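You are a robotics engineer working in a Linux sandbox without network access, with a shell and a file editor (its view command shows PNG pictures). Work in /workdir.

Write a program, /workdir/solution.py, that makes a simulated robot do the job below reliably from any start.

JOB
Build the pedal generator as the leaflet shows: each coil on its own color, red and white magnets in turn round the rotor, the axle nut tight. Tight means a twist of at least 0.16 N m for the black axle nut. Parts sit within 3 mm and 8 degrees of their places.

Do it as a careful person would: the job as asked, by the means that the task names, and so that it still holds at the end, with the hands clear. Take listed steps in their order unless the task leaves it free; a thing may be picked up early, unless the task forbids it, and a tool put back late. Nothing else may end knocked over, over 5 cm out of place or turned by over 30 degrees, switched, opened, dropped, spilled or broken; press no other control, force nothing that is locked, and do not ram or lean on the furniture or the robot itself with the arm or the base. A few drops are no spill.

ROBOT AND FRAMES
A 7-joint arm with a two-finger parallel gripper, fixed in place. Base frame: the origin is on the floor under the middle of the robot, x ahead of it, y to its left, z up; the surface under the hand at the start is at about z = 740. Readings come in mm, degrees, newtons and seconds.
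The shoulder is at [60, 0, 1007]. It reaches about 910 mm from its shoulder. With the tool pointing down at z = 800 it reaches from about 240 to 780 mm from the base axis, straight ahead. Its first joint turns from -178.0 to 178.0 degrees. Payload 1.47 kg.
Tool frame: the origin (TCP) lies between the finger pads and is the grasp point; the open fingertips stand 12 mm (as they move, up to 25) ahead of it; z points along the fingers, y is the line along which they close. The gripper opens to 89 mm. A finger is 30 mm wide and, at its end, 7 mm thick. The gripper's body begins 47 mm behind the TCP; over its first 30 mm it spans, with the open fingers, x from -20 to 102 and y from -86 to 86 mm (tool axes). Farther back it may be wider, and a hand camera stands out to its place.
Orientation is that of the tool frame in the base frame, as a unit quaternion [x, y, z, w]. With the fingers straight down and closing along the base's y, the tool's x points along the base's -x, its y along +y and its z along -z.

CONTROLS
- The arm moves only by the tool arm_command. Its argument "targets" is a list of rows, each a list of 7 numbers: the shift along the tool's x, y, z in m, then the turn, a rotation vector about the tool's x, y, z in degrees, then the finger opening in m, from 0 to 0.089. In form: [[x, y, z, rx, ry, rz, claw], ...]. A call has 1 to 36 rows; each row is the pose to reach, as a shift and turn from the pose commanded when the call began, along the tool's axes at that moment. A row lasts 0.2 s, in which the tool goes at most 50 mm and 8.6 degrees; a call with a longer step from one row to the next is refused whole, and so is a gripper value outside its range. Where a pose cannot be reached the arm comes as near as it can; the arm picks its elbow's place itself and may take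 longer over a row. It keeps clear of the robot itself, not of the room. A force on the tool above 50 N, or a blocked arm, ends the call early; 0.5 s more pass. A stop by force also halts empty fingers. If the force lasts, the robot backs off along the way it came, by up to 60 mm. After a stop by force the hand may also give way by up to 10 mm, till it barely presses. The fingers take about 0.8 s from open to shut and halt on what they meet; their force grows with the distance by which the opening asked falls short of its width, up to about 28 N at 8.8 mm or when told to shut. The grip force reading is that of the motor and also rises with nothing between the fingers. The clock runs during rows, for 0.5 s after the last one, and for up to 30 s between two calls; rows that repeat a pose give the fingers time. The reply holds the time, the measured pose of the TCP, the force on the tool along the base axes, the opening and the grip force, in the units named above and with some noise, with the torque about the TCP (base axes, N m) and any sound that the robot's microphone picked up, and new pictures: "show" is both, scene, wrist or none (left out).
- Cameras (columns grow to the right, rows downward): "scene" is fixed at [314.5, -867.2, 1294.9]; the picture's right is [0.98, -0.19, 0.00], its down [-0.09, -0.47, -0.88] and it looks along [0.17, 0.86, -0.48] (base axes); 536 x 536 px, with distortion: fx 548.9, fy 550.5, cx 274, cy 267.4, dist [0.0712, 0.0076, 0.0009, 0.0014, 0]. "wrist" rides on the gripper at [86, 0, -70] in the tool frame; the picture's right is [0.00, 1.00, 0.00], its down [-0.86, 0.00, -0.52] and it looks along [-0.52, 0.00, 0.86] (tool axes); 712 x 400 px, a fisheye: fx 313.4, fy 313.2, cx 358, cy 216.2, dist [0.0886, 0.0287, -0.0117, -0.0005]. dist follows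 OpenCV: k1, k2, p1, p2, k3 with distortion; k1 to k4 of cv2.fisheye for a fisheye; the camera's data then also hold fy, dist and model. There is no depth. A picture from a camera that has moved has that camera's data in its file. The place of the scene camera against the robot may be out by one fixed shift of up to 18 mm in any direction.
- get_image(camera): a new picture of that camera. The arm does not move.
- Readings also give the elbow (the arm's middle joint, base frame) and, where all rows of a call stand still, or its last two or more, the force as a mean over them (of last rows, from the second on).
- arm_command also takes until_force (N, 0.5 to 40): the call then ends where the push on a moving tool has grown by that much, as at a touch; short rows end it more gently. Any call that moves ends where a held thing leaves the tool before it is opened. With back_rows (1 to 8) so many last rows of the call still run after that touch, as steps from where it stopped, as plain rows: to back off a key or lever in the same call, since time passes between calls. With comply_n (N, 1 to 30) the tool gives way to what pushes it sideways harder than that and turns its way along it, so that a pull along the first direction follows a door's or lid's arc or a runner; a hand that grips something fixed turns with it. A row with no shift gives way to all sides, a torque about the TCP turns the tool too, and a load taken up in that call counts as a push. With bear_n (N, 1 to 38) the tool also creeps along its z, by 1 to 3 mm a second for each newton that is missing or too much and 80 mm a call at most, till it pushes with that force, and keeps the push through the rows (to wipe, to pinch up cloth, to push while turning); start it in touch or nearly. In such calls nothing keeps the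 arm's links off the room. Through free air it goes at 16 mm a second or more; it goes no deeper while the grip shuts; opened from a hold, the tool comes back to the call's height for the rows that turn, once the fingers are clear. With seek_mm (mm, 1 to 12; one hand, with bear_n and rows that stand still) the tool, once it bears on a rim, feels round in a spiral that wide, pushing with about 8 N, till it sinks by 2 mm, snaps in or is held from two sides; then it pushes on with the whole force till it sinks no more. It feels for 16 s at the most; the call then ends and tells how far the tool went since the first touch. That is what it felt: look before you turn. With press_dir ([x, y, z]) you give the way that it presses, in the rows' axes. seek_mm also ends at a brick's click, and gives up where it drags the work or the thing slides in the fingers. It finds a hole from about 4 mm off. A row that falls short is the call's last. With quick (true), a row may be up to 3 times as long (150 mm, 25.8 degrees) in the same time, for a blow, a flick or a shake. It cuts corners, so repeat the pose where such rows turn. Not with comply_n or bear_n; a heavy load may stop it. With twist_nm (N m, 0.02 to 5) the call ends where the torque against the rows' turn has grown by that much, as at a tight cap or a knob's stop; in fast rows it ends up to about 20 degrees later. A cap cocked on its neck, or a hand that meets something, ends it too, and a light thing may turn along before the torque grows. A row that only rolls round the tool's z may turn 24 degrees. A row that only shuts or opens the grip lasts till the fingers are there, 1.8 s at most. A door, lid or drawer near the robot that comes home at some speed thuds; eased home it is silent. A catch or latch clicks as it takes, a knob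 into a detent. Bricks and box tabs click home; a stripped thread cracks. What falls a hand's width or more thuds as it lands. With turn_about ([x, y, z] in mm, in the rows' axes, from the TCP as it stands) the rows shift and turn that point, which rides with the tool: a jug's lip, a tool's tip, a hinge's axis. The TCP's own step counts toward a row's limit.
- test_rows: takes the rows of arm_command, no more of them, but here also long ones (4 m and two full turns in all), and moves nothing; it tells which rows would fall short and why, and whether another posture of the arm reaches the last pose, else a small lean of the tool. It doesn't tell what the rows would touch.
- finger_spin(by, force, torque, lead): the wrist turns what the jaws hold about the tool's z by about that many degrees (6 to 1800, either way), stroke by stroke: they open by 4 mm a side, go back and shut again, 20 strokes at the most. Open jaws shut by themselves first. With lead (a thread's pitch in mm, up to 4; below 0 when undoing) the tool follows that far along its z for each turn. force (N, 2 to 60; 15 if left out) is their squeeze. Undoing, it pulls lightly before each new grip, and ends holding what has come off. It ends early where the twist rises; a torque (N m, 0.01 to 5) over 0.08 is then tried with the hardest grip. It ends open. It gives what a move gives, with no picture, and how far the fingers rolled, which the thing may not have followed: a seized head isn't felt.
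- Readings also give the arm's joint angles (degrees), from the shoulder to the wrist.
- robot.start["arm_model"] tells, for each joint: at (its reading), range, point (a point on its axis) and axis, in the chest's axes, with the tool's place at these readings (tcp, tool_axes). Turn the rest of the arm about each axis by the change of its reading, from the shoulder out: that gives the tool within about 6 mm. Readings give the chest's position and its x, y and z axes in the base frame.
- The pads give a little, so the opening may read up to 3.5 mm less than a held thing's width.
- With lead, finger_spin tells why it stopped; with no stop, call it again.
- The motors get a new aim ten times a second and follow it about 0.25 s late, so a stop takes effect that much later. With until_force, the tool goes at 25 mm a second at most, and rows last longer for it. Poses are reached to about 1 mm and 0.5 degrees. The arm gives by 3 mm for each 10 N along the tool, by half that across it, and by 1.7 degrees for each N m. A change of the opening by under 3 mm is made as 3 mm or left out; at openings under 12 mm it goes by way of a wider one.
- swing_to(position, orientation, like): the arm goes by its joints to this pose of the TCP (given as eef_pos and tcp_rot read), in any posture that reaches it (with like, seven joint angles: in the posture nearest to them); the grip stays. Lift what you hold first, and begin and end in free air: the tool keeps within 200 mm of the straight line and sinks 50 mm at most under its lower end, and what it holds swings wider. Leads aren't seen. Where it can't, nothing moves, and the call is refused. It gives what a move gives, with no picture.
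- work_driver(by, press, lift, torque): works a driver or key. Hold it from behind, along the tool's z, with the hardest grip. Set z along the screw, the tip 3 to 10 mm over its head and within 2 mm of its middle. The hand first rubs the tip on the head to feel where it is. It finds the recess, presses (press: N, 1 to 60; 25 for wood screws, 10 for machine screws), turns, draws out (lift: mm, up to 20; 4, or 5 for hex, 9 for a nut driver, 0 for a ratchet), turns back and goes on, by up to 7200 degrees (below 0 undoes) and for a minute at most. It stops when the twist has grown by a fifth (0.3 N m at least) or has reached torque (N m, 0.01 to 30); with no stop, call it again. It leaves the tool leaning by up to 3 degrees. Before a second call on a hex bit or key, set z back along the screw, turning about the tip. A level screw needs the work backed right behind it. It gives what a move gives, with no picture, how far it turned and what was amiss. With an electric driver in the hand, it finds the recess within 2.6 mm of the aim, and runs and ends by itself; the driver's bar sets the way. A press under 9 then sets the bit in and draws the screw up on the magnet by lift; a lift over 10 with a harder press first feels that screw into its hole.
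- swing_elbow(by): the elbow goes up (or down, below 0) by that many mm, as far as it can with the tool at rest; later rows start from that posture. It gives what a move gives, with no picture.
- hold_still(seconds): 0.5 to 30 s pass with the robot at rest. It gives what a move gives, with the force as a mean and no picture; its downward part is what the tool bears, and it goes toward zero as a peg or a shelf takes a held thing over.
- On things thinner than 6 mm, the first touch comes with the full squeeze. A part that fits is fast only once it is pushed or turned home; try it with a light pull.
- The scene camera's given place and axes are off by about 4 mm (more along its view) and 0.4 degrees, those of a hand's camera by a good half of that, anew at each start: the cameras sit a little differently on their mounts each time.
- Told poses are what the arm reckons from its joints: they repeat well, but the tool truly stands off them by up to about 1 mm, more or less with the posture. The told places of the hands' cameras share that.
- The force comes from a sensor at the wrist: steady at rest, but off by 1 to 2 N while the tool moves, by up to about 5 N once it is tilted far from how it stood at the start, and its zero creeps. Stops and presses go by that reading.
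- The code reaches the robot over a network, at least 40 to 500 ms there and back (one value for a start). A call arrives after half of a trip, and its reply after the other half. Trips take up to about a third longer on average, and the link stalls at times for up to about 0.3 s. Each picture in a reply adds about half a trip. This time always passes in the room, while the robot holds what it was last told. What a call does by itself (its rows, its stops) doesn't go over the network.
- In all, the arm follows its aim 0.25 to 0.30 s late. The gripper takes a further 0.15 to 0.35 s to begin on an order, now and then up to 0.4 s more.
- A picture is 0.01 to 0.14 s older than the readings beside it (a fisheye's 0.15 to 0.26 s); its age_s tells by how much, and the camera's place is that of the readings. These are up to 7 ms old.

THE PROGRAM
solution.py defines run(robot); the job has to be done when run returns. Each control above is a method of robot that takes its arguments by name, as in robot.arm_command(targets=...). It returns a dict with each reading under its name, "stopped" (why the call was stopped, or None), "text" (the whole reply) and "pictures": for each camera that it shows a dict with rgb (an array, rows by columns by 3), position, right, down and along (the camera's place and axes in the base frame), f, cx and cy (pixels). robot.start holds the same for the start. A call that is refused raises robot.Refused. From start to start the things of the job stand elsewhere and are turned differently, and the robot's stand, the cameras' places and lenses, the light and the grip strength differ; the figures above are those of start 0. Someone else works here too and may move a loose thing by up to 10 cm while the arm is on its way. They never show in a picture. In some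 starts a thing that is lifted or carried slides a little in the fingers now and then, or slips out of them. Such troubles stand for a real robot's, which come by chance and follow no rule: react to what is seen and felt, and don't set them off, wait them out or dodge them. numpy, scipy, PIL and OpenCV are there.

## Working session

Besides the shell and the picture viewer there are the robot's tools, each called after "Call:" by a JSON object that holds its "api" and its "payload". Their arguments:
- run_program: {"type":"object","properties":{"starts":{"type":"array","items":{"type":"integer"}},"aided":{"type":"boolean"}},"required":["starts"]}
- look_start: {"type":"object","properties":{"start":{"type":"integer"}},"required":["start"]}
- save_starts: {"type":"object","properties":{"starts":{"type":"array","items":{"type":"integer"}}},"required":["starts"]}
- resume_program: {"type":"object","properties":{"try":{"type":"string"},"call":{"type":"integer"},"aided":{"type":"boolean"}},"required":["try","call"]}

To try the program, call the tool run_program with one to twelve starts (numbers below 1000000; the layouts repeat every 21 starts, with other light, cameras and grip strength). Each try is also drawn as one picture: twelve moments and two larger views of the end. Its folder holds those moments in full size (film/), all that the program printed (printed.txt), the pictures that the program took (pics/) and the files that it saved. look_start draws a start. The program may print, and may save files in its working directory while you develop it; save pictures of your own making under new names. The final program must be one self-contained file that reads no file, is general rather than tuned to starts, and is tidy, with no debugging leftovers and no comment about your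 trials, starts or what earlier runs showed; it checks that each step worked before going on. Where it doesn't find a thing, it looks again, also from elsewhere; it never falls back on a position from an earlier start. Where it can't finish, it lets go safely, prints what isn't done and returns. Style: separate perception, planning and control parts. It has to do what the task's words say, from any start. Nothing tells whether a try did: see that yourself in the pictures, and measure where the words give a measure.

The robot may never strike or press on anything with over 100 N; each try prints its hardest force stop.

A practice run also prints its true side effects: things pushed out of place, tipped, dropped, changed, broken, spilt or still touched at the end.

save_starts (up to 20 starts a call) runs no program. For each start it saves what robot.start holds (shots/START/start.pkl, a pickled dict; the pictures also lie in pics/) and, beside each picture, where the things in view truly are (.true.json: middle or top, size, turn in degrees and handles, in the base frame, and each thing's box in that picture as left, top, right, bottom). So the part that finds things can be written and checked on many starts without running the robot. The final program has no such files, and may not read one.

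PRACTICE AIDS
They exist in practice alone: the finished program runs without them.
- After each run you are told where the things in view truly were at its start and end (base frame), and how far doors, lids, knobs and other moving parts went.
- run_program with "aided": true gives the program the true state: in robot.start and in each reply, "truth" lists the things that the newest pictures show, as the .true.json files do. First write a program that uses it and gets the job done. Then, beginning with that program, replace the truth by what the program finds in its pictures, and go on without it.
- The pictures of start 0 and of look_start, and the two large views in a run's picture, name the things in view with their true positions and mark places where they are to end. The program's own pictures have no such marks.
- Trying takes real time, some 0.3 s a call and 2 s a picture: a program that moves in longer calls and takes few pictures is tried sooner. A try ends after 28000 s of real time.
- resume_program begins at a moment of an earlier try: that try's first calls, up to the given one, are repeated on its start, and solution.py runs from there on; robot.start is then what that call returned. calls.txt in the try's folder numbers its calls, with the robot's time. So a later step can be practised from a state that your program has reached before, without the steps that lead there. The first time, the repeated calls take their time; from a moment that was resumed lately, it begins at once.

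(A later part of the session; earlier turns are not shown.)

```bash
cd /workdir/dev; sed -n 420,860p final.py
```

```text
    def __init__(self, picture, tool, opening):
        self.rgb = np.asarray(picture["rgb"])
        self.image = cv2.GaussianBlur(self.rgb.astype(np.float32), (0, 0), 0.7)
        self.focal = np.array([picture["f"], picture["fy"]])
        self.centre = np.array([picture["cx"], picture["cy"]])
        self.lens = np.asarray(picture["dist"], float)
        axes = Rotation.from_matrix(np.array([picture[k] for k in ("right", "down", "along")]).T).as_matrix()
        self.told = frame(carry(tool, CAMERA_SEAT), axes)
        self.told_tool, self.opening = tool, opening
        self.remount(np.eye(4))

    @cached_property
    def colours(self):
        """A mask for each colour of the job, with the table top as the white balance."""
        red, green, blue = self.image.transpose(2, 0, 1)
        table = (np.ptp(self.image, axis=2) < 0.25 * green) & (green > 70) & (green > 0.5125 * (red + blue))
        balance = np.median(self.image[table], 0) if table.mean() > 0.02 else TABLE_COLOUR * 255
        even = np.float32(self.image * (TABLE_COLOUR / balance))
        hue, saturation, value = cv2.cvtColor(even, cv2.COLOR_RGB2HSV).transpose(2, 0, 1)
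        masks = {name: (np.abs(wrap(hue - middle)) < spread) & (saturation > low) & (saturation < high) & (value > dim)
                 for name, (middle, spread, low, high, dim) in HUES.items()}
        pale = even.min(2)
        greenish = even[..., 1] > 0.515 * (even[..., 0] + even[..., 2])
        masks["table"] = greenish & (saturation < 0.2) & (value > 0.3) & (value < 0.75)
        masks["steel"] = ~greenish & (saturation < 0.25) & (value > 0.25)
        masks["white"] = (saturation < 0.2) & (pale > 0.4) & (masks["steel"] | (pale > 0.68))
        masks["paper"] = (saturation < 0.15) & (pale > 0.68)
        masks["black"] = (value < 0.34) & (np.ptp(even, axis=2) < 0.07)
        masks["plate"] = masks["black"] | masks["blue"] | masks["green"] | masks["yellow"]
        masks["generator"] = masks["plate"] | masks["steel"] | masks["teal"]
        return {name: mask.astype(np.uint8) for name, mask in masks.items()}

    @cached_property
    def edge_maps(self):
        """How well an edge is shown at or near each pixel, for each of eight directions of its normal."""
        across, down = (cv2.Sobel(self.image, -1, *order, scale=0.125) for order in ((1, 0), (0, 1)))
        xx, yy, xy = (across * across).sum(2), (down * down).sum(2), (across * down).sum(2)
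        slope, direction = np.sqrt(xx + yy), np.arctan2(2 * xy, xx - yy)
        strength = slope * slope / (slope * slope + 60)
        maps = [strength * np.maximum(np.cos(direction - np.float32(k * np.pi / 4)), 0) for k in range(8)]
        return np.uint8(255 * np.array([cv2.GaussianBlur(one, (0, 0), 0.8) for one in maps]))

    def remount(self, correction):
        """Applies a correction of the camera's seat on the hand."""
        self.pose = self.told @ correction
        self.eye = self.pose[:3, 3]
        self.fingers = [solid.moved(self.told_tool) for solid in finger_solids(self.opening)]
        self.finger_row = self.project(np.vstack([solid.corners() for solid in self.fingers]))[:, 1].min() - 8

    def bend(self, angle):
        a2, k = angle * angle, self.lens
        return angle * (1 + a2 * (k[0] + a2 * (k[1] + a2 * (k[2] + a2 * k[3]))))

    def project(self, points):
        q = (points - self.eye) @ self.pose[:3, :3]
        off = np.hypot(q[..., 0], q[..., 1]) + 1e-9
        angle = np.minimum(np.arctan2(off, q[..., 2]), 1.4)
        return q[..., :2] * (self.bend(angle) / off)[..., None] * self.focal + self.centre

    def rays(self, pixels):
        q = (np.asarray(pixels, float) - self.centre) / self.focal
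        bent = np.linalg.norm(q, axis=-1, keepdims=True) + 1e-9
        table = np.linspace(0, 1.4, 400)
        angle = np.interp(bent, self.bend(table), table)
        return np.concatenate([q / bent * np.sin(angle), np.cos(angle)], -1) @ self.pose[:3, :3].T

    def on_level(self, pixels, z):
        rays = self.rays(pixels)
        return self.eye + rays * (z - self.eye[2]) / np.minimum(rays[..., 2:], -1e-3)

    def shows(self, points, blockers=()):
        pixels = self.project(points)
        seen = np.all((pixels > 3) & (pixels < np.array(self.rgb.shape[1::-1]) - 4), -1)
        seen &= np.linalg.norm((pixels - self.centre) / self.focal, axis=-1) < 1.15
        aside = np.abs((points - self.told_tool[:3, 3]) @ self.told_tool[:3, 1])
        doubtful = seen & (pixels[..., 1] > self.finger_row) & (aside > self.opening / 2 + 2)
        if doubtful.any():
            seen[doubtful] = ~np.any([solid.hides(points[doubtful], self.eye, 1.2) for solid in self.fingers], 0)
        for solid in blockers:
            seen &= ~solid.hides(points, self.eye, 0.8)
        return seen

    def sample(self, image, pixels):
        flat = pixels.reshape(len(pixels), -1, 2).astype(np.float32)
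        values = cv2.remap(image, flat, None, cv2.INTER_LINEAR, borderMode=cv2.BORDER_REPLICATE)
        return values.reshape(pixels.shape[:-1] + image.shape[2:])

    def outline(self, shape, pose, blockers=()):
        """The shape's visible edge samples: their points (shape's frame), pixels and normals in the picture."""
        points, tangents = shape.visible(carry(invert(pose), self.eye))
        seen = self.shows(carry(pose, points), blockers)
        points, tangents = points[seen], tangents[seen]
        pixels = self.project(carry(pose, points))
        along = unit(self.project(carry(pose, points + 0.2 * tangents)) - pixels)
        return points, pixels, along[:, ::-1] * (1, -1)

    def find_edges(self, pixels, normals, reach):
        """For each sample, the offset along its normal to the likeliest edge within reach, and its strength."""
        steps = np.arange(-np.ceil(2 * reach) - 2, np.ceil(2 * reach) + 3) / 2
        grid = pixels[:, None, None] + normals[:, None, None] * steps[:, None, None] \
            + (normals[:, ::-1] * (1, -1))[:, None, None] * np.array([-1.2, 0, 1.2])[:, None]
        profile = self.sample(self.image, grid).mean(2)
        slope = np.linalg.norm(profile[:, 2:] - profile[:, :-2], axis=-1)
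        before, here, after = slope[:, :-2], slope[:, 1:-1], slope[:, 2:]
        strength = here / (here + 10) * ((here >= before) & (here > after))
        best = np.argmax(strength * np.exp(-(steps[2:-2] / reach) ** 2), 1)
        pick = np.arange(len(best)), best
        fine = (after - before)[pick] / np.maximum(4 * (2 * here - before - after)[pick], 1e-3)
        return steps[2:-2][best] + np.clip(fine, -0.25, 0.25), strength[pick]


WORKSPACE = (-120, -900), (960, 640)
SURE, LIKELY, FAINT = 0.5, 0.33, 0.26   # agreements: a thing is found at once, for want of a better spot, or is still there
NUT_OVER = shift(z=NUT_COLLAR + NUT.height) @ turn("x", 180)    # turns the nut over and leaves its rim in place
LETTER = 0.2                # the least contrast of a magnet's letter


def stiffness(spread, axes=np.eye(3)):
    """How firmly a pose is known: spreads along and about these axes (mm, degrees), as an information matrix."""
    both = np.kron(np.eye(2), axes)
    return both @ np.diag(np.r_[spread[:3], np.radians(spread[3:])] ** -2.0) @ both.T


FLAT = stiffness((30, 30, 0.01, 0.01, 0.01, 30))
TILTED = stiffness((30, 30, 0.1, 15, 15, 30))
SLIDING = stiffness((1, 1, 0.01, 0.01, 0.01, 0.01))
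GUIDED = stiffness((0.3, 0.3, 3, 0.5, 0.5, 2))
FREE = stiffness((30, 30, 30, 5, 5, 30))


def refine(shape, pose, view, prior, reaches=(3, 3, 2, 1.5, 1.2), blockers=(), expected=None, others=(), slack=2.2):
    """Fits a pose to the edges in a view; the prior holds it near the first pose, or near expected(pose).

    Other views help to fix the turn; each of them may see the thing about `slack` pixels off."""
    first, slips = pose, np.zeros((1 + len(others), 2))
    prior = block_diag(prior, 1e6 * np.eye(2), np.eye(2 * len(others)) / slack ** 2)
    for reach in reaches:
        rows, offsets, strengths = [], [], []
        for k, one in enumerate((view, *others)):
            points, pixels, normals = one.outline(shape, pose, blockers)
            if len(points) >= 8:
                points = carry(pose, points)
                slopes = ((one.project(points + 0.1 * np.eye(3)[:, None]) - pixels) * normals).sum(-1).T * 10
                rows.append(np.hstack([slopes, np.cross(points - pose[:3, 3], slopes), np.kron(np.eye(len(slips))[k], normals)]))
                offset, strength = one.find_edges(pixels + slips[k], normals, reach)
                offsets.append(offset)
                strengths.append(strength)
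        if not rows:
            break
        rows, offsets, strengths = map(np.concatenate, (rows, offsets, strengths))
        pull, step = prior @ np.r_[difference(expected(pose) if expected else first, pose), -slips.ravel()], np.zeros(len(prior))
        for _ in range(4):
            weights = strengths ** 2 / (1 + ((offsets - rows @ step) / (reach / 3)) ** 2)
            step = np.linalg.solve(rows.T @ (rows * weights[:, None]) + prior, rows.T @ (weights * offsets) + pull)
        pose, slips = nudge(pose, step[:6]), slips + step[6:].reshape(-1, 2)
    return pose


def agreement(view, kind, pose, blockers=(), coloured=True):
    """How well the view shows this thing's edges and colour at this pose (0 to 1), and how much of it is in sight."""
    points, pixels, normals = view.outline(kind.shape, pose, blockers)
    if len(points) < 8:
        return 0.0, 0.0
    offsets, strengths = view.find_edges(pixels, normals, 1.5)
    edges = np.mean(strengths * np.exp(-(offsets / 0.9) ** 2))
    colour = view.sample(view.colours[kind.colour], view.project(carry(pose, kind.inwards(points)))).mean() if coloured else 1
    return edges * (0.5 + min(colour, 0.5)), len(points) / len(kind.shape.visible(carry(invert(pose), view.eye))[0])


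def mean_agreement(views, kind, pose, blockers=()):
    """The agreement of several views, each of which may see the thing a millimetre or two off; close ones count more."""
    scores, weights = np.array([agreement(view, kind, refine(kind.shape, pose, view, SLIDING, (3, 1.5), blockers), blockers)
                                for view in views]).T
    weights = weights * [(300 / np.linalg.norm(view.eye - pose[:3, 3])) ** 2 for view in views]
    return scores @ weights / (weights.sum() + 0.03)


def resting(kind, pose, level):
    """The pose, raised or lowered till the thing's lowest point is on this level."""
    return shift(z=level - lowest(kind, pose)) @ pose


def levelled(pose, level=TABLE):
    return shift(*pose[:2, 3], level) @ turn("z", azimuth(pose[:, 0]))


@cache
def stances(kind):
    """The ways a thing may rest on level 0 with its middle over the origin, and which of them are flat."""
    spins = np.arange(0, 360 / kind.symmetry, 15 if kind.small else 5) if kind.symmetry else [0]
    poses, flat = [], []
    for tilt in kind.tilts:
        for bearing in range(0, 180 if tilt == 90 and kind is not NUT else 360, 15 if 20 < tilt < 160 else 45 if tilt % 180 else 360):
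            for spin in spins:
                pose = turn("z", bearing) @ turn("x", tilt) @ turn("z", spin) @ shift(z=-kind.height / 2)
                poses.append(resting(kind, pose, 0))
                flat.append(tilt % 180 == 0 or (tilt == 90 and spin % 90 == 0))
    return np.array(poses), np.array(flat)


def scan(kind, poses, views, spot, radius, step):
    """Slides each pose over a grid round the spot; gives its best score and where that is."""
    grid = np.mgrid[-radius:radius + 0.1:step, -radius:radius + 0.1:step, 0:1].reshape(3, -1).T
    grid = grid[np.linalg.norm(grid, axis=1) <= radius + 0.1]
    axes, origins = poses[:, :3, :3], poses[:, :3, 3] + (*spot[:2], 0)
    total = np.zeros((len(poses), len(grid)))
    for view in views:
        which, sample = np.nonzero(kind.shape.facing(np.einsum("sji,sj->si", axes, view.eye - origins)))
        thinning = max(1, len(which) // (60 * len(poses)))
        which, edges = which[::thinning], kind.shape.edges[sample[::thinning]]
        points, ahead, inner = (view.project(np.einsum("sij,sj->si", axes[which], local) + origins[which])
                                for local in (edges[:, 0], edges[:, 0] + 0.2 * edges[:, 1], kind.inwards(edges[:, 0])))
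        direction = np.round(np.arctan2(*((ahead - points) * (1, -1)).T) * 8 / np.pi).astype(int) % 8
        height, width = view.rgb.shape[:2]
        slide = np.round(view.project(spot + grid) - view.project(spot)).astype(int) @ (1, width)
        firsts, counts = np.searchsorted(which, np.arange(len(poses))), np.bincount(which)[:, None]
        for image, pixels, plane, weight in ((view.edge_maps, points, direction, 1 / 255),
                                             (view.colours[kind.colour], inner, 0, 0.2)):
            index = np.round(pixels).astype(int) @ (1, width) + plane * height * width
            total += weight * np.add.reduceat(image.take(index[:, None] + slide, mode="clip"), firsts, dtype=np.int32) / counts
    return total.max(1), grid[total.argmax(1)] + (*spot[:2], 0)


def nearest_views(views, kind, spot, blockers=()):
    """The closest views that show most of a thing at this spot."""
    rim = spot + np.c_[regular_polygon(12, kind.radius), np.zeros(12)]
    shares = [view.shows(rim, blockers).mean() for view in views]
    ranked = sorted((np.linalg.norm(view.eye - spot) / share ** 2, k)
                    for k, (view, share) in enumerate(zip(views, shares)) if share > 0.45)
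    return [views[k] for distance, k in ranked[:3] if distance < 2.5 * ranked[0][0]]


def locate(kind, views, spot, radius, levels, blockers=(), doubt=lambda part: 0.0, hint=None):
    """The likeliest pose of a thing near the spot, and how well the views, the best one first, agree with it."""
    if not views:
        return None, 0.0
    poses, flat = stances(kind)
    level = np.r_[np.repeat(levels, flat.sum()), np.full((~flat).sum(), levels[0])]
    poses = np.concatenate([poses[flat]] * len(levels) + [poses[~flat]])
    poses[:, 2, 3] += level
    flat = np.arange(len(poses)) < flat.sum() * len(levels)
    fine = np.linalg.norm(views[0].eye - spot) < 230
    scores, places = scan(kind, poses, views[:1 if fine else 2], spot, radius, (1 if kind.small else 1.5) * (1.3 if fine else 2))
    starts = [(frame(places[k]) @ poses[k], flat[k], level[k]) for group in [flat & (level == one) for one in levels] + [~flat]
              for k in [k for k in np.argsort(-scores) if group[k]][:3]]
    if kind is NUT:
        starts += [(resting(kind, pose @ NUT_OVER, ground), is_flat, ground) for pose, is_flat, ground in starts]
    results = []
    for start, is_flat, ground in starts + ([] if hint is None else [(hint, False, levels[0])]):
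        def expected(pose):
            return resting(kind, frame(pose[:3, 3], start[:3, :3]) if is_flat else pose, ground)

        pose = refine(kind.shape, start, views[0], FLAT if is_flat else TILTED, blockers=blockers, expected=expected,
                      others=() if is_flat else views[1:])
        score = mean_agreement(views, kind, pose, blockers) - 0.025 * (not is_flat) - doubt(Part(kind, pose))
        if kind in MAGNETS:
            sides = [lettering(views, pose, normal) for normal in np.vstack([np.eye(3)[:2], -np.eye(3)[:2]])]
            score -= 0.1 * any(contrast > 1.5 * LETTER and quality > 0.6 for contrast, quality in sides)
        if kind is NUT:
            score -= 0.15 * wrong_face(views, pose)
        results.append((pose, score))
    return max(results, key=lambda result: result[1])


def triangulate(kind, pose, views, blockers):
    """The pose, moved along the first view's line of sight to where all views agree with it best, and how well they do."""
    def support(one):
        scores, shares = np.array([agreement(view, kind, one, blockers) for view in views]).T
        return np.mean(scores * np.sqrt(shares))

    sight = Part(kind, pose).centre - views[0].eye
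    poses = [frame(sight * rise / sight[2]) @ pose for rise in np.arange(-12, 22, 1.2)]
    pose = refine(kind.shape, max(poses, key=support), views[0], FREE, blockers=blockers, others=views[1:], slack=0.25)
    return pose, support(pose)


def lettering(views, pose, normal):
    """The contrast on the magnet's face with this normal in the view that shows it best, and how well that is."""
    half = np.array([11, 7, 8.5])
    patch = (np.mgrid[-1:1:9j, -1:1:9j, -1:1:9j].reshape(3, -1).T * (1 - np.abs(normal)) * (4.5, 4, 4)) + normal * half
    patch, best = carry(pose, patch + (0, 0, half[2])), (0.0, 0.0)
    for view in views:
        way = view.eye - patch.mean(0)
        quality = unit(way) @ pose[:3, :3] @ normal * 300 / np.linalg.norm(way)
        if quality > best[1] and view.shows(patch).all():
            dark, bright = np.percentile(view.sample(view.image, view.project(patch))[..., 1], (8, 92))
            best = (bright - dark) / (bright + 30), quality
    return best


def letter_up(views, pose):
    """The magnet's pose with its z out of the lettered end."""
    (top, top_seen), (bottom, bottom_seen) = lettering(views, pose, UP), lettering(views, pose, -UP)
    right = top > LETTER if top_seen > bottom_seen else bottom < LETTER
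    return pose if right else pose @ shift(z=17) @ turn("x", 180)


def wrong_face(views, pose):
    """How clearly (0 to 1) the nut's face that is seen best belies this pose: its top is plain, its underside has a collar."""
    eyes = carry(invert(pose), [view.eye for view in views]) - (0, 0, NUT.height / 2)
    best = np.argmax(np.abs(eyes[:, 2]) / (eyes * eyes).sum(1))
    view, facing = views[best], unit(eyes[best])[2]
    rings = [np.c_[regular_polygon(24, radius), np.full(24, NUT.height if facing > 0 else NUT_COLLAR)] for radius in (6.5, 8, 9.5, 11)]
    shade = view.sample(view.image, view.project(carry(pose, rings))).mean(-1)
    roughness = np.percentile(np.abs(np.diff(shade, axis=0)), 88) / (np.median(shade) + 10)
    collar = np.interp(roughness, (0.07, 0.18), (0, 1))
    return (collar if facing > 0 else 1 - collar) * np.interp(abs(facing), (0.3, 0.6), (0, 1))


def held_pose(kind, expected, view, blockers):
    """The pose of a part in the fingers: about as it was taken, unless the view shows that it has slid down."""
    closing = view.told_tool[:3, 1]
    down = unit(closing * closing[2] - UP)
    axes, reaches = np.c_[np.cross(closing, down), closing, down], (5, 4, 3, 2, 1.5, 1.2)
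    firm = refine(kind.shape, expected, view, stiffness((0.8, 1, 0.6, 0.5, 1.5, 1.5), axes), reaches, blockers)
    loose = stiffness((0.8, 1, 5, 0.5, 6, 1.5), axes)
    slid = [refine(kind.shape, frame(way * down) @ expected, view, loose, reaches, blockers) for way in (0, 2.5, 5, 7.5)]
    fits = [(agreement(view, kind, pose, blockers, False)[0], pose) for pose in slid]
    score, pose = max(fits, key=lambda fit: fit[0])
    gain, slide = score - agreement(view, kind, firm, blockers, False)[0], difference(pose, expected)[:3] @ down
    return pose if gain > 0.15 or (gain > 0 and slide > 3.6) else firm


def camera_correction(sightings):
    """The change of the camera's seat on the hand with which these sightings (view, pose) of the stator agree best."""
    def misfit(unknown):
        correction, stator = nudge(np.eye(4), unknown[:6]), shift(*unknown[6:8], TABLE) @ turn("z", unknown[8])
        errors = [difference(view.told @ correction @ invert(view.pose) @ pose, stator) / (0.7, 0.7, 0.5, 0.004, 0.004, 0.003)
                  for view, pose in sightings]
        return np.concatenate(errors + [unknown[:6] / (1.3, 1.3, 4, 0.0025, 0.0025, 0.0025)])

    last = sightings[-1][1]
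    return nudge(np.eye(4), least_squares(misfit, np.r_[np.zeros(6), last[:2, 3], azimuth(last[:, 0])], loss="soft_l1", f_scale=2).x[:6])


class Floor:
    """A map of the table in cells of 2 mm, which tells how many of the views show a colour at each cell."""

    def __init__(self, views, low, high, z):
        self.low, self.views = np.array(low[:2], float), views
        x, y = np.mgrid[low[0]:high[0]:2.0, low[1]:high[1]:2.0]
        self.points = np.dstack([x, y, np.full(x.shape, z)])
        self.pixels = [view.project(self.points).astype(np.float32) for view in views]
        self.weights = [view.shows(self.points) * (400 / np.linalg.norm(self.points - view.eye, axis=-1)) ** 2 for view in views]
        self.cover = sum(self.weights)

    def share(self, colour):
        seen = sum(view.sample(view.colours[colour], pixels) * weights
                   for view, pixels, weights in zip(self.views, self.pixels, self.weights))
        return np.float32(seen / (self.cover + 0.1))

    def outside(self, solids, margin):
        free = np.ones(self.cover.shape, bool)
        for solid in solids:
            reach = np.linalg.norm(solid.half) + margin
            first, last = np.int32(np.maximum((solid.pose[:2, 3] - self.low + [[-reach], [reach]]) / 2, 0))
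            near = slice(first[0], last[0] + 1), slice(first[1], last[1] + 1)
            free[near] &= solid.distance(np.minimum(self.points[near], (np.inf, np.inf, solid.pose[2, 3]))) > margin
        return free

    def blobs(self, mask, least_area):
        """The points of each connected patch of the mask that covers at least this area, the largest first."""
        mask = cv2.morphologyEx(np.uint8(mask), cv2.MORPH_OPEN, np.ones((3, 3)))
        _, labels, stats, _ = cv2.connectedComponentsWithStats(mask)
        areas = 4 * stats[:, cv2.CC_STAT_AREA]
        return [self.points[labels == k][:, :2] for k in np.argsort(-areas) if k and areas[k] > least_area]

    def gatherings(self, colours, size):
        """The two spots where all these colours come together most within about this size."""
        response = np.prod([cv2.GaussianBlur(self.share(colour), (0, 0), size / 4) for colour in colours], 0)
        spots = []
        while len(spots) < 2 and response.max() > 0:
            cell = np.unravel_index(response.argmax(), response.shape)
            spots.append(self.points[cell])
            cv2.circle(response, cell[::-1], int(size / 2), 0, -1)
        return spots

    def peaks(self, kind, allowed=True):
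        """Spots where the kind's colour gathers in about its size, the likeliest first."""
        share, size = self.share(kind.colour) * allowed, kind.radius / 2
        inner, outer = (cv2.blur(cv2.blur(share, (n, n)), (n // 2 | 1,) * 2) for n in (int(1.5 * size) | 1, int(3.5 * size) | 1))
        spots, response = [], np.float32((inner - outer) * allowed)
        while len(spots) < kind.count + 8 and response.max() > 0.05:
            cell = np.unravel_index(response.argmax(), response.shape)
            spots.append(self.points[cell])
            cv2.circle(response, cell[::-1], int(0.65 * kind.radius) + 3, 0, -1)
        return spots


def box_round(points, top):
    (x, y), (length, width), angle = cv2.minAreaRect(np.float32(points))
    corner = np.array([length / 2 + 1, width / 2 + 1])
    return box((*-corner, TABLE - 20), (*corner, top)).moved(shift(x, y) @ turn("z", angle))


def leaflet_solid(points, stator):
    """The leaflet on its stand, from the straight foot of the white patch that it makes on the map."""
    towards, best = azimuth(points.mean(0) - stator[:2]), (0,)
    for bearing in towards + np.arange(-45, 45, 0.5):
        depth = points @ turn("z", bearing)[:2, 0]
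        rise = np.convolve(np.bincount(np.int32(depth - depth.min())), np.r_[np.ones(5), -np.ones(5)])
        best = max(best, (rise.max(), bearing, depth.min() + rise.argmax() - 5))
    _, bearing, foot = best
    depth, across = (points @ turn("z", bearing)[:2, :2]).T
    across = across[(depth > foot) & (depth < foot + 25)]
    base = turn("z", bearing) @ shift(foot, 0, TABLE) @ turn("y", 28)
    return box((0, across.min() - 5, -150), (300, across.max() + 5, 330)).moved(base)


class Scene:
    """What is known of the table: the views taken, the parts found and what stands in the way."""

    def __init__(self):
        self.views, self.correction = [], np.eye(4)
        self.stator, self.parts, self.boards, self.fixtures = None, [], [], []
        self.table_edge = None
        self.misses = []    # parts that weren't where they had been seen

    def add(self, view):
        view.remount(self.correction)
        self.views.append(view)

    def of_kind(self, kind):
        return [part for part in self.parts if part.kind is kind]

    def solids(self, without=(), margin=0.0):
        own = [solid.grown(margin) for part in (self.stator, *self.parts) if part not in without for solid in part.solids]
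        return own + self.boards + self.fixtures

    def blockers(self, part, spot):
        """The solids of other parts that could hide something at this spot."""
        return [solid for other in (self.stator, *self.parts) if other is not part
                and np.linalg.norm(other.centre - spot) < other.kind.radius + 70 for solid in other.solids]

    def base(self, kind):
        return self.stator if kind is STATOR else self.of_kind(kind)[0]

    def loose(self, kind):
        return [part for part in self.of_kind(kind) if part.base is None]
```

```bash
cd /workdir/dev; sed -n 860,1260p final.py
```

```text
    def missing(self):
        return [kind for kind in LOOSE_KINDS if len(self.of_kind(kind)) < kind.count]

    def on_axle(self, part):
        return np.linalg.norm((part.centre - self.stator.centre)[:2]) < 3 and part.tilt < 8 and part.bottom < TABLE + AXLE_TOP

    def riders(self, base):
        """The parts that are fitted to the base, or to a part that is."""
        return [part for part in self.parts if part.base and base in (part.base, part.base.base)]

    def assembly(self, base):
        """The base with what rides on it, as one kind of thing. On the stator, the riders only hide edges."""
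        shape, riders = Shape(), self.riders(base)
        covered = any(part.kind is COVER for part in riders)
        for part in (base, *riders):
            pose = invert(base.pose) @ part.pose
            if base is self.stator and part is not base:
                shape.solids += [solid.moved(pose) for solid in part.kind.shape.solids]
            elif not (covered and part.kind in MAGNETS):
                shape.include(HUB if covered and part.kind is ROTOR else part.kind.shape, pose)
        return replace(base.kind, shape=shape)

    def displace(self, base, pose):
        pose = levelled(pose, base.pose[2, 3])
        for part in self.riders(base):
            part.pose = pose @ invert(base.pose) @ part.pose
        base.pose = pose

    def miscoloured(self, rotor, pose, view, blockers):
        """With the rotor at this pose, the share of its pockets in sight that show red though they hold no red magnet."""
        spots = np.c_[regular_polygon(8, POCKET_RADIUS + 8), np.full(8, POCKET_FLOOR + RED_MAGNET.height)]
        reds = [part.centre for part in self.of_kind(RED_MAGNET) if part.base]
        plain = [all(np.linalg.norm(red - spot) > 16 for red in reds) for spot in carry(rotor.pose, spots)]
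        covers = [solid for part in self.riders(rotor) if part.kind not in MAGNETS for solid in part.solids]
        seen = view.shows(carry(pose, spots), [*blockers, *covers, *rotor.solids])
        red = view.sample(view.colours["red"], view.project(carry(pose, spots))) > 0
        return (seen & red & plain).sum() / (seen.sum() + 1)

    def track(self, view, with_rotor=False, blockers=(), thorough=False):
        """Takes the pose of the stator, and of the rotor on it, from a new view; tells whether it is about where it was."""
        for base in [self.stator] + self.of_kind(ROTOR) * with_rotor:
            kind, fits = self.assembly(base), []
            for spin in [0] if base is self.stator else sorted(range(-90, 90, 5), key=abs):
                pose = refine(kind.shape, base.pose @ turn("z", spin), view, FLAT, (6, 4, 3, 2, 1.5, 1.2), blockers)
                score, in_sight = agreement(view, kind, pose, blockers)
                if base is not self.stator:
                    score -= 0.4 * self.miscoloured(base, pose, view, blockers)
                fits.append((score - min(abs(spin), 10) * (0.002 if thorough else 0.006) - abs(spin) / 2500, pose))
                if spin == 0 and not thorough and (score > 0.4 or len(self.riders(base)) > 8):
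                    break
            score, pose = max(fits, key=lambda fit: fit[0])
            if score > (LIKELY if base is self.stator else FAINT):
                self.displace(base, pose)
            elif base is self.stator and in_sight > 0.1:
                return False
        return True

    def seated(self, kind, base, place, views):
        """Tells whether the views show a part of this kind at this place, and if so counts it as fitted to the base."""
        blockers, fits = self.blockers(None, place[:3, 3]), []
        for view in views:
            pose = refine(kind.shape, place, view, GUIDED, blockers=blockers)
            score, in_sight = agreement(view, kind, pose, blockers)
            fits.append((score * (np.linalg.norm(difference(pose, place)[:3]) < 3), in_sight, azimuth(pose[:, 0])))
        scores, shares, spins = np.array(fits).T
        if scores @ shares <= LIKELY * shares.sum():
            return False
        self.parts.append(Part(kind, frame(place[:3, 3]) @ turn("z", spins[scores.argmax()]), base=base))
        return True

    def sight_stator(self, view, low, high):
        """The stator's pose as this view alone shows it, or None."""
        kind = self.assembly(self.stator) if self.stator else STATOR
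        covered = any(rotor.base for rotor in self.of_kind(ROTOR))
        floor = Floor([view], low, high, PLATE)
        for spot in floor.peaks(replace(STATOR, colour="generator"))[:3] if covered else floor.gatherings(("black", *COILS), 75):
            pose, _ = locate(STATOR, nearest_views([view], STATOR, spot), spot, 30, (TABLE,))
            if pose is not None:
                ray = (pose[:3, 3] - view.eye) / np.linalg.norm(pose[:3, 3] - view.eye)
                fits = [refine(kind.shape, frame(depth * ray) @ pose, view, FREE, (4, 3, 2, 1.5, 1.2)) for depth in (-10, -5, 0, 5, 10)]
                pose = max(fits, key=lambda fit: agreement(view, kind, fit)[0])
                score, in_sight = agreement(view, kind, pose)
                if score > SURE and in_sight > 0.4:
                    return pose

    def calibrate(self, near):
        """Finds the stator in each view, and corrects the camera's seat by the sightings that agree most."""
        sightings = [(view, self.sight_stator(view, near - 220, near + 220)) for view in self.views]
        sightings = [(view, pose) for view, pose in sightings if pose is not None]
        if not sightings:
            return False
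        groups = [[one for one in sightings if np.linalg.norm(difference(one[1], pose)[:3]) < 15] for _, pose in sightings]
        group = max(groups, key=len)
        group = [(view, spun_towards(pose, group[0][1], STATOR.symmetry)) for view, pose in group]
        self.correction = camera_correction(group)
        view, pose = sightings[-1]
        pose = view.told @ self.correction @ invert(view.pose) @ pose
        for one in self.views:
            one.remount(self.correction)
        self.stator = Part(STATOR, refine(STATOR.shape, levelled(pose), view, FLAT))
        return True

    def map_table(self):
        """Finds the boards, the cloth, the leaflet and the edge of the table in all the views."""
        floor = Floor(self.views, *WORKSPACE, BOARD - 2)
        wood, table = floor.share("wood"), floor.share("table")
        bare = cv2.morphologyEx(np.uint8(wood + table > 0.6), cv2.MORPH_OPEN, np.ones((15, 15)))
        self.table_edge = cv2.convexHull(np.float32(np.vstack(floor.blobs(bare, 15000))))
        self.boards = [box_round(points, BOARD) for points in floor.blobs(self.on_table(floor) & (wood > 0.6), 12000)]
        self.fixtures = [box_round(points, TABLE + 50) for points in floor.blobs(floor.share("teal") > 0.6, 5000)]
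        far = np.linalg.norm(floor.points[..., :2], axis=-1) > 500
        paper = cv2.morphologyEx(np.uint8(far & (floor.share("white") > 0.4)), cv2.MORPH_CLOSE, np.ones((5, 5)))
        ahead = [points for points in floor.blobs(paper, 5000) if np.ptp(points, axis=0).max() > 200]
        self.fixtures += [leaflet_solid(points, self.stator.centre) for points in ahead[:1]]

    def on_table(self, floor):
        corners = np.int32((self.table_edge[:, 0] - floor.low)[:, ::-1] / 2)
        return cv2.erode(cv2.fillConvexPoly(np.zeros(floor.cover.shape, np.uint8), corners, 1), np.ones((7, 7))) > 0

    def doubt(self, part):
        """How unlikely it is that a part rests like this, given where the boards are and where it was sought in vain."""
        misses = sum(one.kind is part.kind and np.linalg.norm(one.centre - part.centre) < 12 for one in self.misses)
        inset = -min(solid.distance_in_plan(part.centre) for solid in self.boards + self.stator.solids[:1])
        if part.astray:
            return 0.05 * misses
        if not part.flat:
            return 0.05 * misses + 0.1 * (inset > 5 or inset < -part.kind.radius - 8)
        return 0.05 * misses + 0.15 * (inset < -3 if part.bottom > BOARD - 1 else inset > 0)

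    def lying(self, kind, floor):
        """Likely poses, with their scores, of unknown parts of this kind on the table or a board."""
        known = [solid for part in (self.stator, *self.parts) for solid in part.solids]
        allowed = self.on_table(floor) & floor.outside(known, 4) & floor.outside(self.fixtures, 14)
        found = []
        for spot in floor.peaks(kind, allowed):
            if sum(score > SURE for _, score in found) >= kind.count - len(self.of_kind(kind)):
                break
            blockers = self.blockers(None, spot)
            views = nearest_views(floor.views, kind, spot, blockers)
            found.append(locate(kind, views, spot, 12 if kind.small else 18, (TABLE, BOARD), blockers, self.doubt))
        return found

    def fallen(self, kind, views, near, shaft):
        """Likely poses, with their scores, of a part that lies on another near this point, or is stuck at a spot of the shaft."""
        solids = [solid for part in (self.stator, *self.parts) if part.bottom > BOARD + 2 or not part.kind.small for solid in part.solids]
        pitch, found = 14 if kind.small else 26, []
        tiles = near + np.mgrid[-146:147:pitch, -146:147:pitch, 0:1].reshape(3, -1).T
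        tiles[:, 2] = np.max([(solid.distance_in_plan(tiles) < 0) * solid.corners()[:, 2].max() for solid in solids], 0)
        disc = np.c_[np.vstack([regular_polygon(12, kind.radius * share) for share in (0.4, 0.8)]), np.full(24, kind.height / 2)]
        for spot in (*tiles[tiles[:, 2] > TABLE], *shaft):
            for view in nearest_views(views, kind, spot + UP * kind.height / 2, solids):
                if view.sample(view.colours[kind.colour], view.project(spot + disc)).mean() > 0.25:
                    pose, score = locate(kind, [view], spot, 0.75 * pitch, spot[2:], solids)
                    if score > LIKELY:
                        pose, score = triangulate(kind, pose, sorted(views, key=lambda one: one is not view), solids)
                        found.append((pose, score - self.doubt(Part(kind, pose))))
        return found

    def adopt(self, kind, fits, views, least):
        """Adds the parts of this kind that are missing, at the best of these poses."""
        for pose, score in sorted(fits, key=lambda fit: -fit[1]):
            if score > least and kind in self.missing():
                part = Part(kind, letter_up(views, pose) if kind in MAGNETS else pose, self.views.index(views[0]))
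                rivals = [other for other in self.parts if other.base is None or other.kind is kind]
                if all(np.linalg.norm(part.centre - other.centre) > 13 for other in rivals):
                    self.parts.append(part)

    def find_parts(self, views, low, high, least=LIKELY, elsewhere=None):
        """Adds the missing parts that these views show on the table, unless a pose from elsewhere (by kind) is likelier."""
        floor = Floor(views, low, high, BOARD + 8)
        for kind in self.missing():
            self.adopt(kind, self.lying(kind, floor) + (elsewhere or {}).get(kind, []), views, least)

    def refit(self, part, view):
        """Takes a loose part's pose from a new view; tells whether it is still about where it was."""
        views, blockers = self.views[part.since:], self.blockers(part, part.centre)
        others = nearest_views([one for one in views if one is not view], part.kind, part.centre, blockers)
        levels = [part.bottom] if part.astray else (TABLE, BOARD)
        pose, _ = locate(part.kind, [view] + others[:2], part.centre, 6, levels, blockers, self.doubt, None if part.flat else part.pose)
        score, in_sight = agreement(view, part.kind, pose, blockers)
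        if score > FAINT:
            part.pose = letter_up(views, pose) if part.kind in MAGNETS else pose
        return score > FAINT

    def ring_colours(self):
        """The colour of the ring round each post."""
        def vote(post, colour):
            ring = carry(self.stator.pose, np.c_[post + regular_polygon(16, 16), np.full(16, PLATE - TABLE)])
            return sum(view.sample(view.colours[colour], view.project(ring)) @ view.shows(ring).astype(float) for view in views)

        views = [view for view in self.views if agreement(view, STATOR, self.stator.pose)[0] > LIKELY]
        return [max(COILS, key=lambda colour: vote(post, colour)) for post in POSTS]


# ======================================================================================================================
# Planning
# ======================================================================================================================

WIDE = 89.0


def hand_axes(bearing, lean=0.0):
    """Fingers down, the camera on the side of this bearing; a positive lean tips the fingers that way."""
    return turn("z", bearing) @ turn("x", 180) @ turn("y", lean)


class Kinematics:
    """The arm's joints, to tell in advance which poses it reaches and in what posture."""

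    def __init__(self, start):
        model, chest = start["arm_model"], np.array(start["chest position"], float)
        self.rest, self.limits = np.radians(model["at"]), np.radians(model["range"])
        self.points, self.axes = np.array(model["point"]) + chest, unit(np.array(model["axis"], float))
        self.tcp = np.array(model["tcp"]) + chest
        self.tool = Rotation.from_matrix(np.array(model["tool_axes"]).T).as_matrix()
        self.shoulder = self.points[0]

    def forward(self, joints):
        rotation, offset = np.tile(np.eye(3), (len(joints), 1, 1)), np.zeros((len(joints), 3))
        points, axes = [], []
        for point, axis, angle in zip(self.points, self.axes, (joints - self.rest).T):
            points.append(rotation @ point + offset)
            axes.append(rotation @ axis)
            rotation = rotation @ Rotation.from_rotvec(np.outer(angle, axis)).as_matrix()
            offset = points[-1] - rotation @ point
        return rotation @ self.tcp + offset, rotation @ self.tool, np.stack(points, 1), np.stack(axes, 1)

    def solve(self, poses):
        """Elbow-up postures for the poses: joint angles (degrees), whether each is reached, and the joints' places."""
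        poses = np.reshape(poses, (-1, 4, 4))
        goal, goal_axes = poses[:, :3, 3], poses[:, :3, :3]
        wrist = goal - 250 * goal_axes[:, :, 2] - self.shoulder
        joints = np.tile(np.radians([0.0, 10, 0, 90, 0, 80, 0]), (len(poses), 1))
        joints[:, 0] = np.arctan2(wrist[:, 1], wrist[:, 0])
        rest = self.forward(joints)[1].transpose(0, 2, 1) @ goal_axes
        joints[:, 6] = np.arctan2(rest[:, 1, 0] - rest[:, 0, 1], rest[:, 0, 0] + rest[:, 1, 1])
        low, high = (self.limits[:6] + np.radians([8, -8])).T
        low[3], high[3] = np.radians([30, 162])
        for _ in range(25):
            tcp, tool, points, axes = self.forward(joints)
            error = np.hstack([(goal - tcp) / 300, Rotation.from_matrix(goal_axes @ tool.transpose(0, 2, 1)).as_rotvec()])
            jacobian = np.concatenate([np.cross(axes, tcp[:, None] - points) / 300, axes], 2)
            jacobian[:, 2] = 0
            step = (jacobian @ np.linalg.solve(jacobian.transpose(0, 2, 1) @ jacobian + 1e-3 * np.eye(6), error[..., None]))[..., 0]
            joints += step * np.minimum(1, 0.4 / (np.abs(step).max(1, keepdims=True) + 1e-9))
            joints[:, :6] = np.clip(joints[:, :6], low, high)
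        return wrap(np.degrees(joints)), np.linalg.norm(error, axis=1) < 0.003, points


def swing_and_twist(start, end, near=0.0):
    """The turn between two poses as a tilt (rotation vector) and a roll about the tool's z (degrees, nearest to `near`)."""
    axis = np.cross(start[:3, 2], end[:3, 2])
    tilt = unit(axis) * np.radians(angle_between(start[:3, 2], end[:3, 2]))
    rest = (cv2.Rodrigues(tilt)[0] @ start[:3, :3]).T @ end[:3, :3]
    return tilt, near + wrap(azimuth(rest[:, 0]) - near)


def glide(start, end, stride=45.0, roll_near=0.0):
    """Poses on the straight way from start to end, each within one row's reach of the last."""
    tilt, roll = swing_and_twist(start, end, roll_near)
    way, lean = end[:3, 3] - start[:3, 3], np.degrees(np.linalg.norm(tilt))
    count = int(max(1, np.ceil(np.linalg.norm(way) / stride), np.ceil(lean / 7)))
    room = np.sqrt((8.2 * count) ** 2 - lean ** 2)
    spins = int(np.ceil(max(abs(roll) - room, 0) / 23))
    apart = np.sign(roll) * min(abs(roll), 23 * spins)

    def at(share, rolled):
        return nudge(start, np.r_[way, tilt] * share) @ turn("z", (roll - apart) * share + rolled)

    half = count // 2
    return ([at(k / count, 0) for k in range(1, half + 1)]
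            + [at(half / count, apart * k / spins) for k in range(1, spins + 1)]
            + [at(k / count, apart) for k in range(half + 1, count + 1)])


def within_row(start, end):
    step = difference(invert(start) @ end, np.eye(4))
    rolls_only = np.linalg.norm(step[:3]) < 0.01 and np.linalg.norm(step[3:5]) < 1e-4
    return np.linalg.norm(step[:3]) < 49 and np.degrees(np.linalg.norm(step[3:])) < (23.5 if rolls_only else 8.4)


TRAVEL_FLOOR = TABLE + AXLE_TOP + 12    # nothing of the hand or its load goes lower on the way
HAND_BODY = [box((-24, -54, -77), (24, 54, -47)), box((-39, -54, -160), (39, 54, -77)), box((-58, -17, -116), (-34, 17, -75)),
             box((24, -19, -97), (105, 19, -54)), cylinder(46, -280, -160)]


@cache
def hand_points(opening):
    """Points on the hand, and the clearance that each is to keep."""
    fingers = finger_solids(opening)
    tips = np.vstack([solid.surface(3.5) for solid in fingers[0::4]])
    shafts = np.vstack([solid.surface(6) for solid in fingers[1::4]])
    rest = np.vstack([solid.surface(9) for solid in fingers[2::4] + fingers[3::4] + HAND_BODY])
    return np.vstack([tips, shafts, rest]), np.r_[np.full(len(tips), 1.2), np.full(len(shafts), 2.0), np.full(len(rest), 4.0)]


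@cache
def hand_corners(opening):
    points = hand_points(opening)[0]
    return points[ConvexHull(points).vertices]


def clear(points, margins, solids):
    if (points[:, 2] - margins).min() < TABLE:
        return False
    low, high = points.min(0), points.max(0)
    for solid in solids:
        if np.linalg.norm(np.clip(solid.pose[:3, 3], low, high) - solid.pose[:3, 3]) < np.linalg.norm(solid.half) + 5:
            if (solid.distance(points) < margins).any():
                return False
    return True


def hand_clear(tool, opening, solids, leeway=0.0):
    points, margins = hand_points(round(opening))
    return clear(carry(tool, points), margins - leeway, solids)


def way_out(tool):
    """The direction, as near to straight up as can be, in which open fingers slide off a thing."""
    return unit(UP - tool[:3, 1] * tool[2, 1])


def raised(tool, opening, floor, direction=UP, load=()):
    """The tool, moved along the direction till the hand and its load (points, tool frame) are just above the floor."""
    lowest = carry(tool, np.vstack([hand_corners(round(opening)), *load]))[:, 2].min()
    return frame(direction * (floor - lowest) / direction[2]) @ tool


@dataclass
class Grip:
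    """How the fingers take a part: the tool's pose in the part's frame, and the width between them."""
    tool: np.ndarray
    width: float
    cost: float = 0.0

    @property
    def straight(self):
        return angle_between(self.tool[:3, 2], -UP) < 7


def straight_grips(kind):
    """Grips along the part's axis, as it is to be put in its place."""
    def grip(bite, aside):
        return Grip(shift(aside, 0, kind.height - bite + fingertip(kind.width)) @ hand_axes(0), kind.width,
                    abs(aside) / 4 + (kind.bite - bite) / 2)

    bites = [bite for bite in kind.bite - np.array([0, 1, 2.5, 4.5]) if bite > 5.5]
    asides = (0, 3, -3) if kind is NUT or not kind.small else (0, 4, -4, 8, -8)
    return sorted((grip(bite, aside) for bite in bites for aside in asides), key=lambda one: one.cost)


@cache
def leaning_grips(kind):
    """Grips from all round a line of closing, to fetch a part from afar or to set it upright."""
    length = {ROTOR: kind.bite + 2, NUT: kind.height - NUT_COLLAR}.get(kind, kind.height)
    leans = range(-180, 180, 15) if kind in (*MAGNETS, NUT) else (0, 8, -8, 16, -16, 24, -24, 32, -32, 40, -40, 50, -50, 60, -60, 75, -75)
    if kind in MAGNETS:
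        sides = [(np.eye(4), 14, 11, 8.5), (turn("z", 90), 22, 7, 8.5), (turn("x", 90), 17, 11, 7)]
    else:
        sides = [(np.eye(4), kind.width, 0, length / 2)] + [(turn("x", 90), length, 8, 8)] * (kind.small and length > kind.radius)
    grips = []
    for side, width, across, along in sides:
        patch = np.mgrid[-across:across:11j, 0:0:1j, -along:along:15j].reshape(3, -1).T
        for lean in leans:
            for aside in (0, 5, -5, 9, -9, 13, -13):
                for depth in np.arange(along - 1.5, -5, -2):
                    tool = hand_axes(0, lean) @ shift(aside, 0, depth - fingertip(width))
                    x, _, z = carry(invert(tool), patch).T
                    held = np.mean((np.abs(x) < 15) & (z < fingertip(width)))
                    tool = shift(z=kind.height - length / 2) @ side @ tool
                    free = not kind.skirt or carry(tool, hand_corners(round(width)))[:, 2].min() > kind.skirt + 1.5
                    if free and held > (0.2 if kind.small else 0.4):
                        grips.append(Grip(tool, width, 1 / held + abs(aside) / 10))
    return grips


def like_poses(kind, pose):
    """The poses of the part that the fingers can't tell from this one."""
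    if kind.symmetry:
        spins = range(0, 360, 180 if kind in MAGNETS else 60 if kind is ROTOR else 15)
    else:
        spins = azimuth(pose[2, :2]) + np.arange(0, 360, 15)
    poses = [pose @ turn("z", spin) for spin in spins]
    if kind.reversible:
        poses += [one @ shift(z=kind.height) @ turn("y", 180) for one in poses]
    return [one for one in poses if one[2, 2] > -0.5 or not kind.reversible]


def rocked_poses(part):
    """The part tipped a little to each side, as the fingers will tip it if they take it askew."""
    rocks = [frame(part.centre + 2 * UP) @ turn((*axis, 0), 15) @ frame(-part.centre) for axis in regular_polygon(8, 1)]
    return [pose for rock in rocks for pose in like_poses(part.kind, rock @ part.pose)]


@dataclass
class Transfer:
    """A planned way to take a part: the grip, the tool's pose for it and how far the fingers open."""
    grip: Grip
    pick: np.ndarray
```

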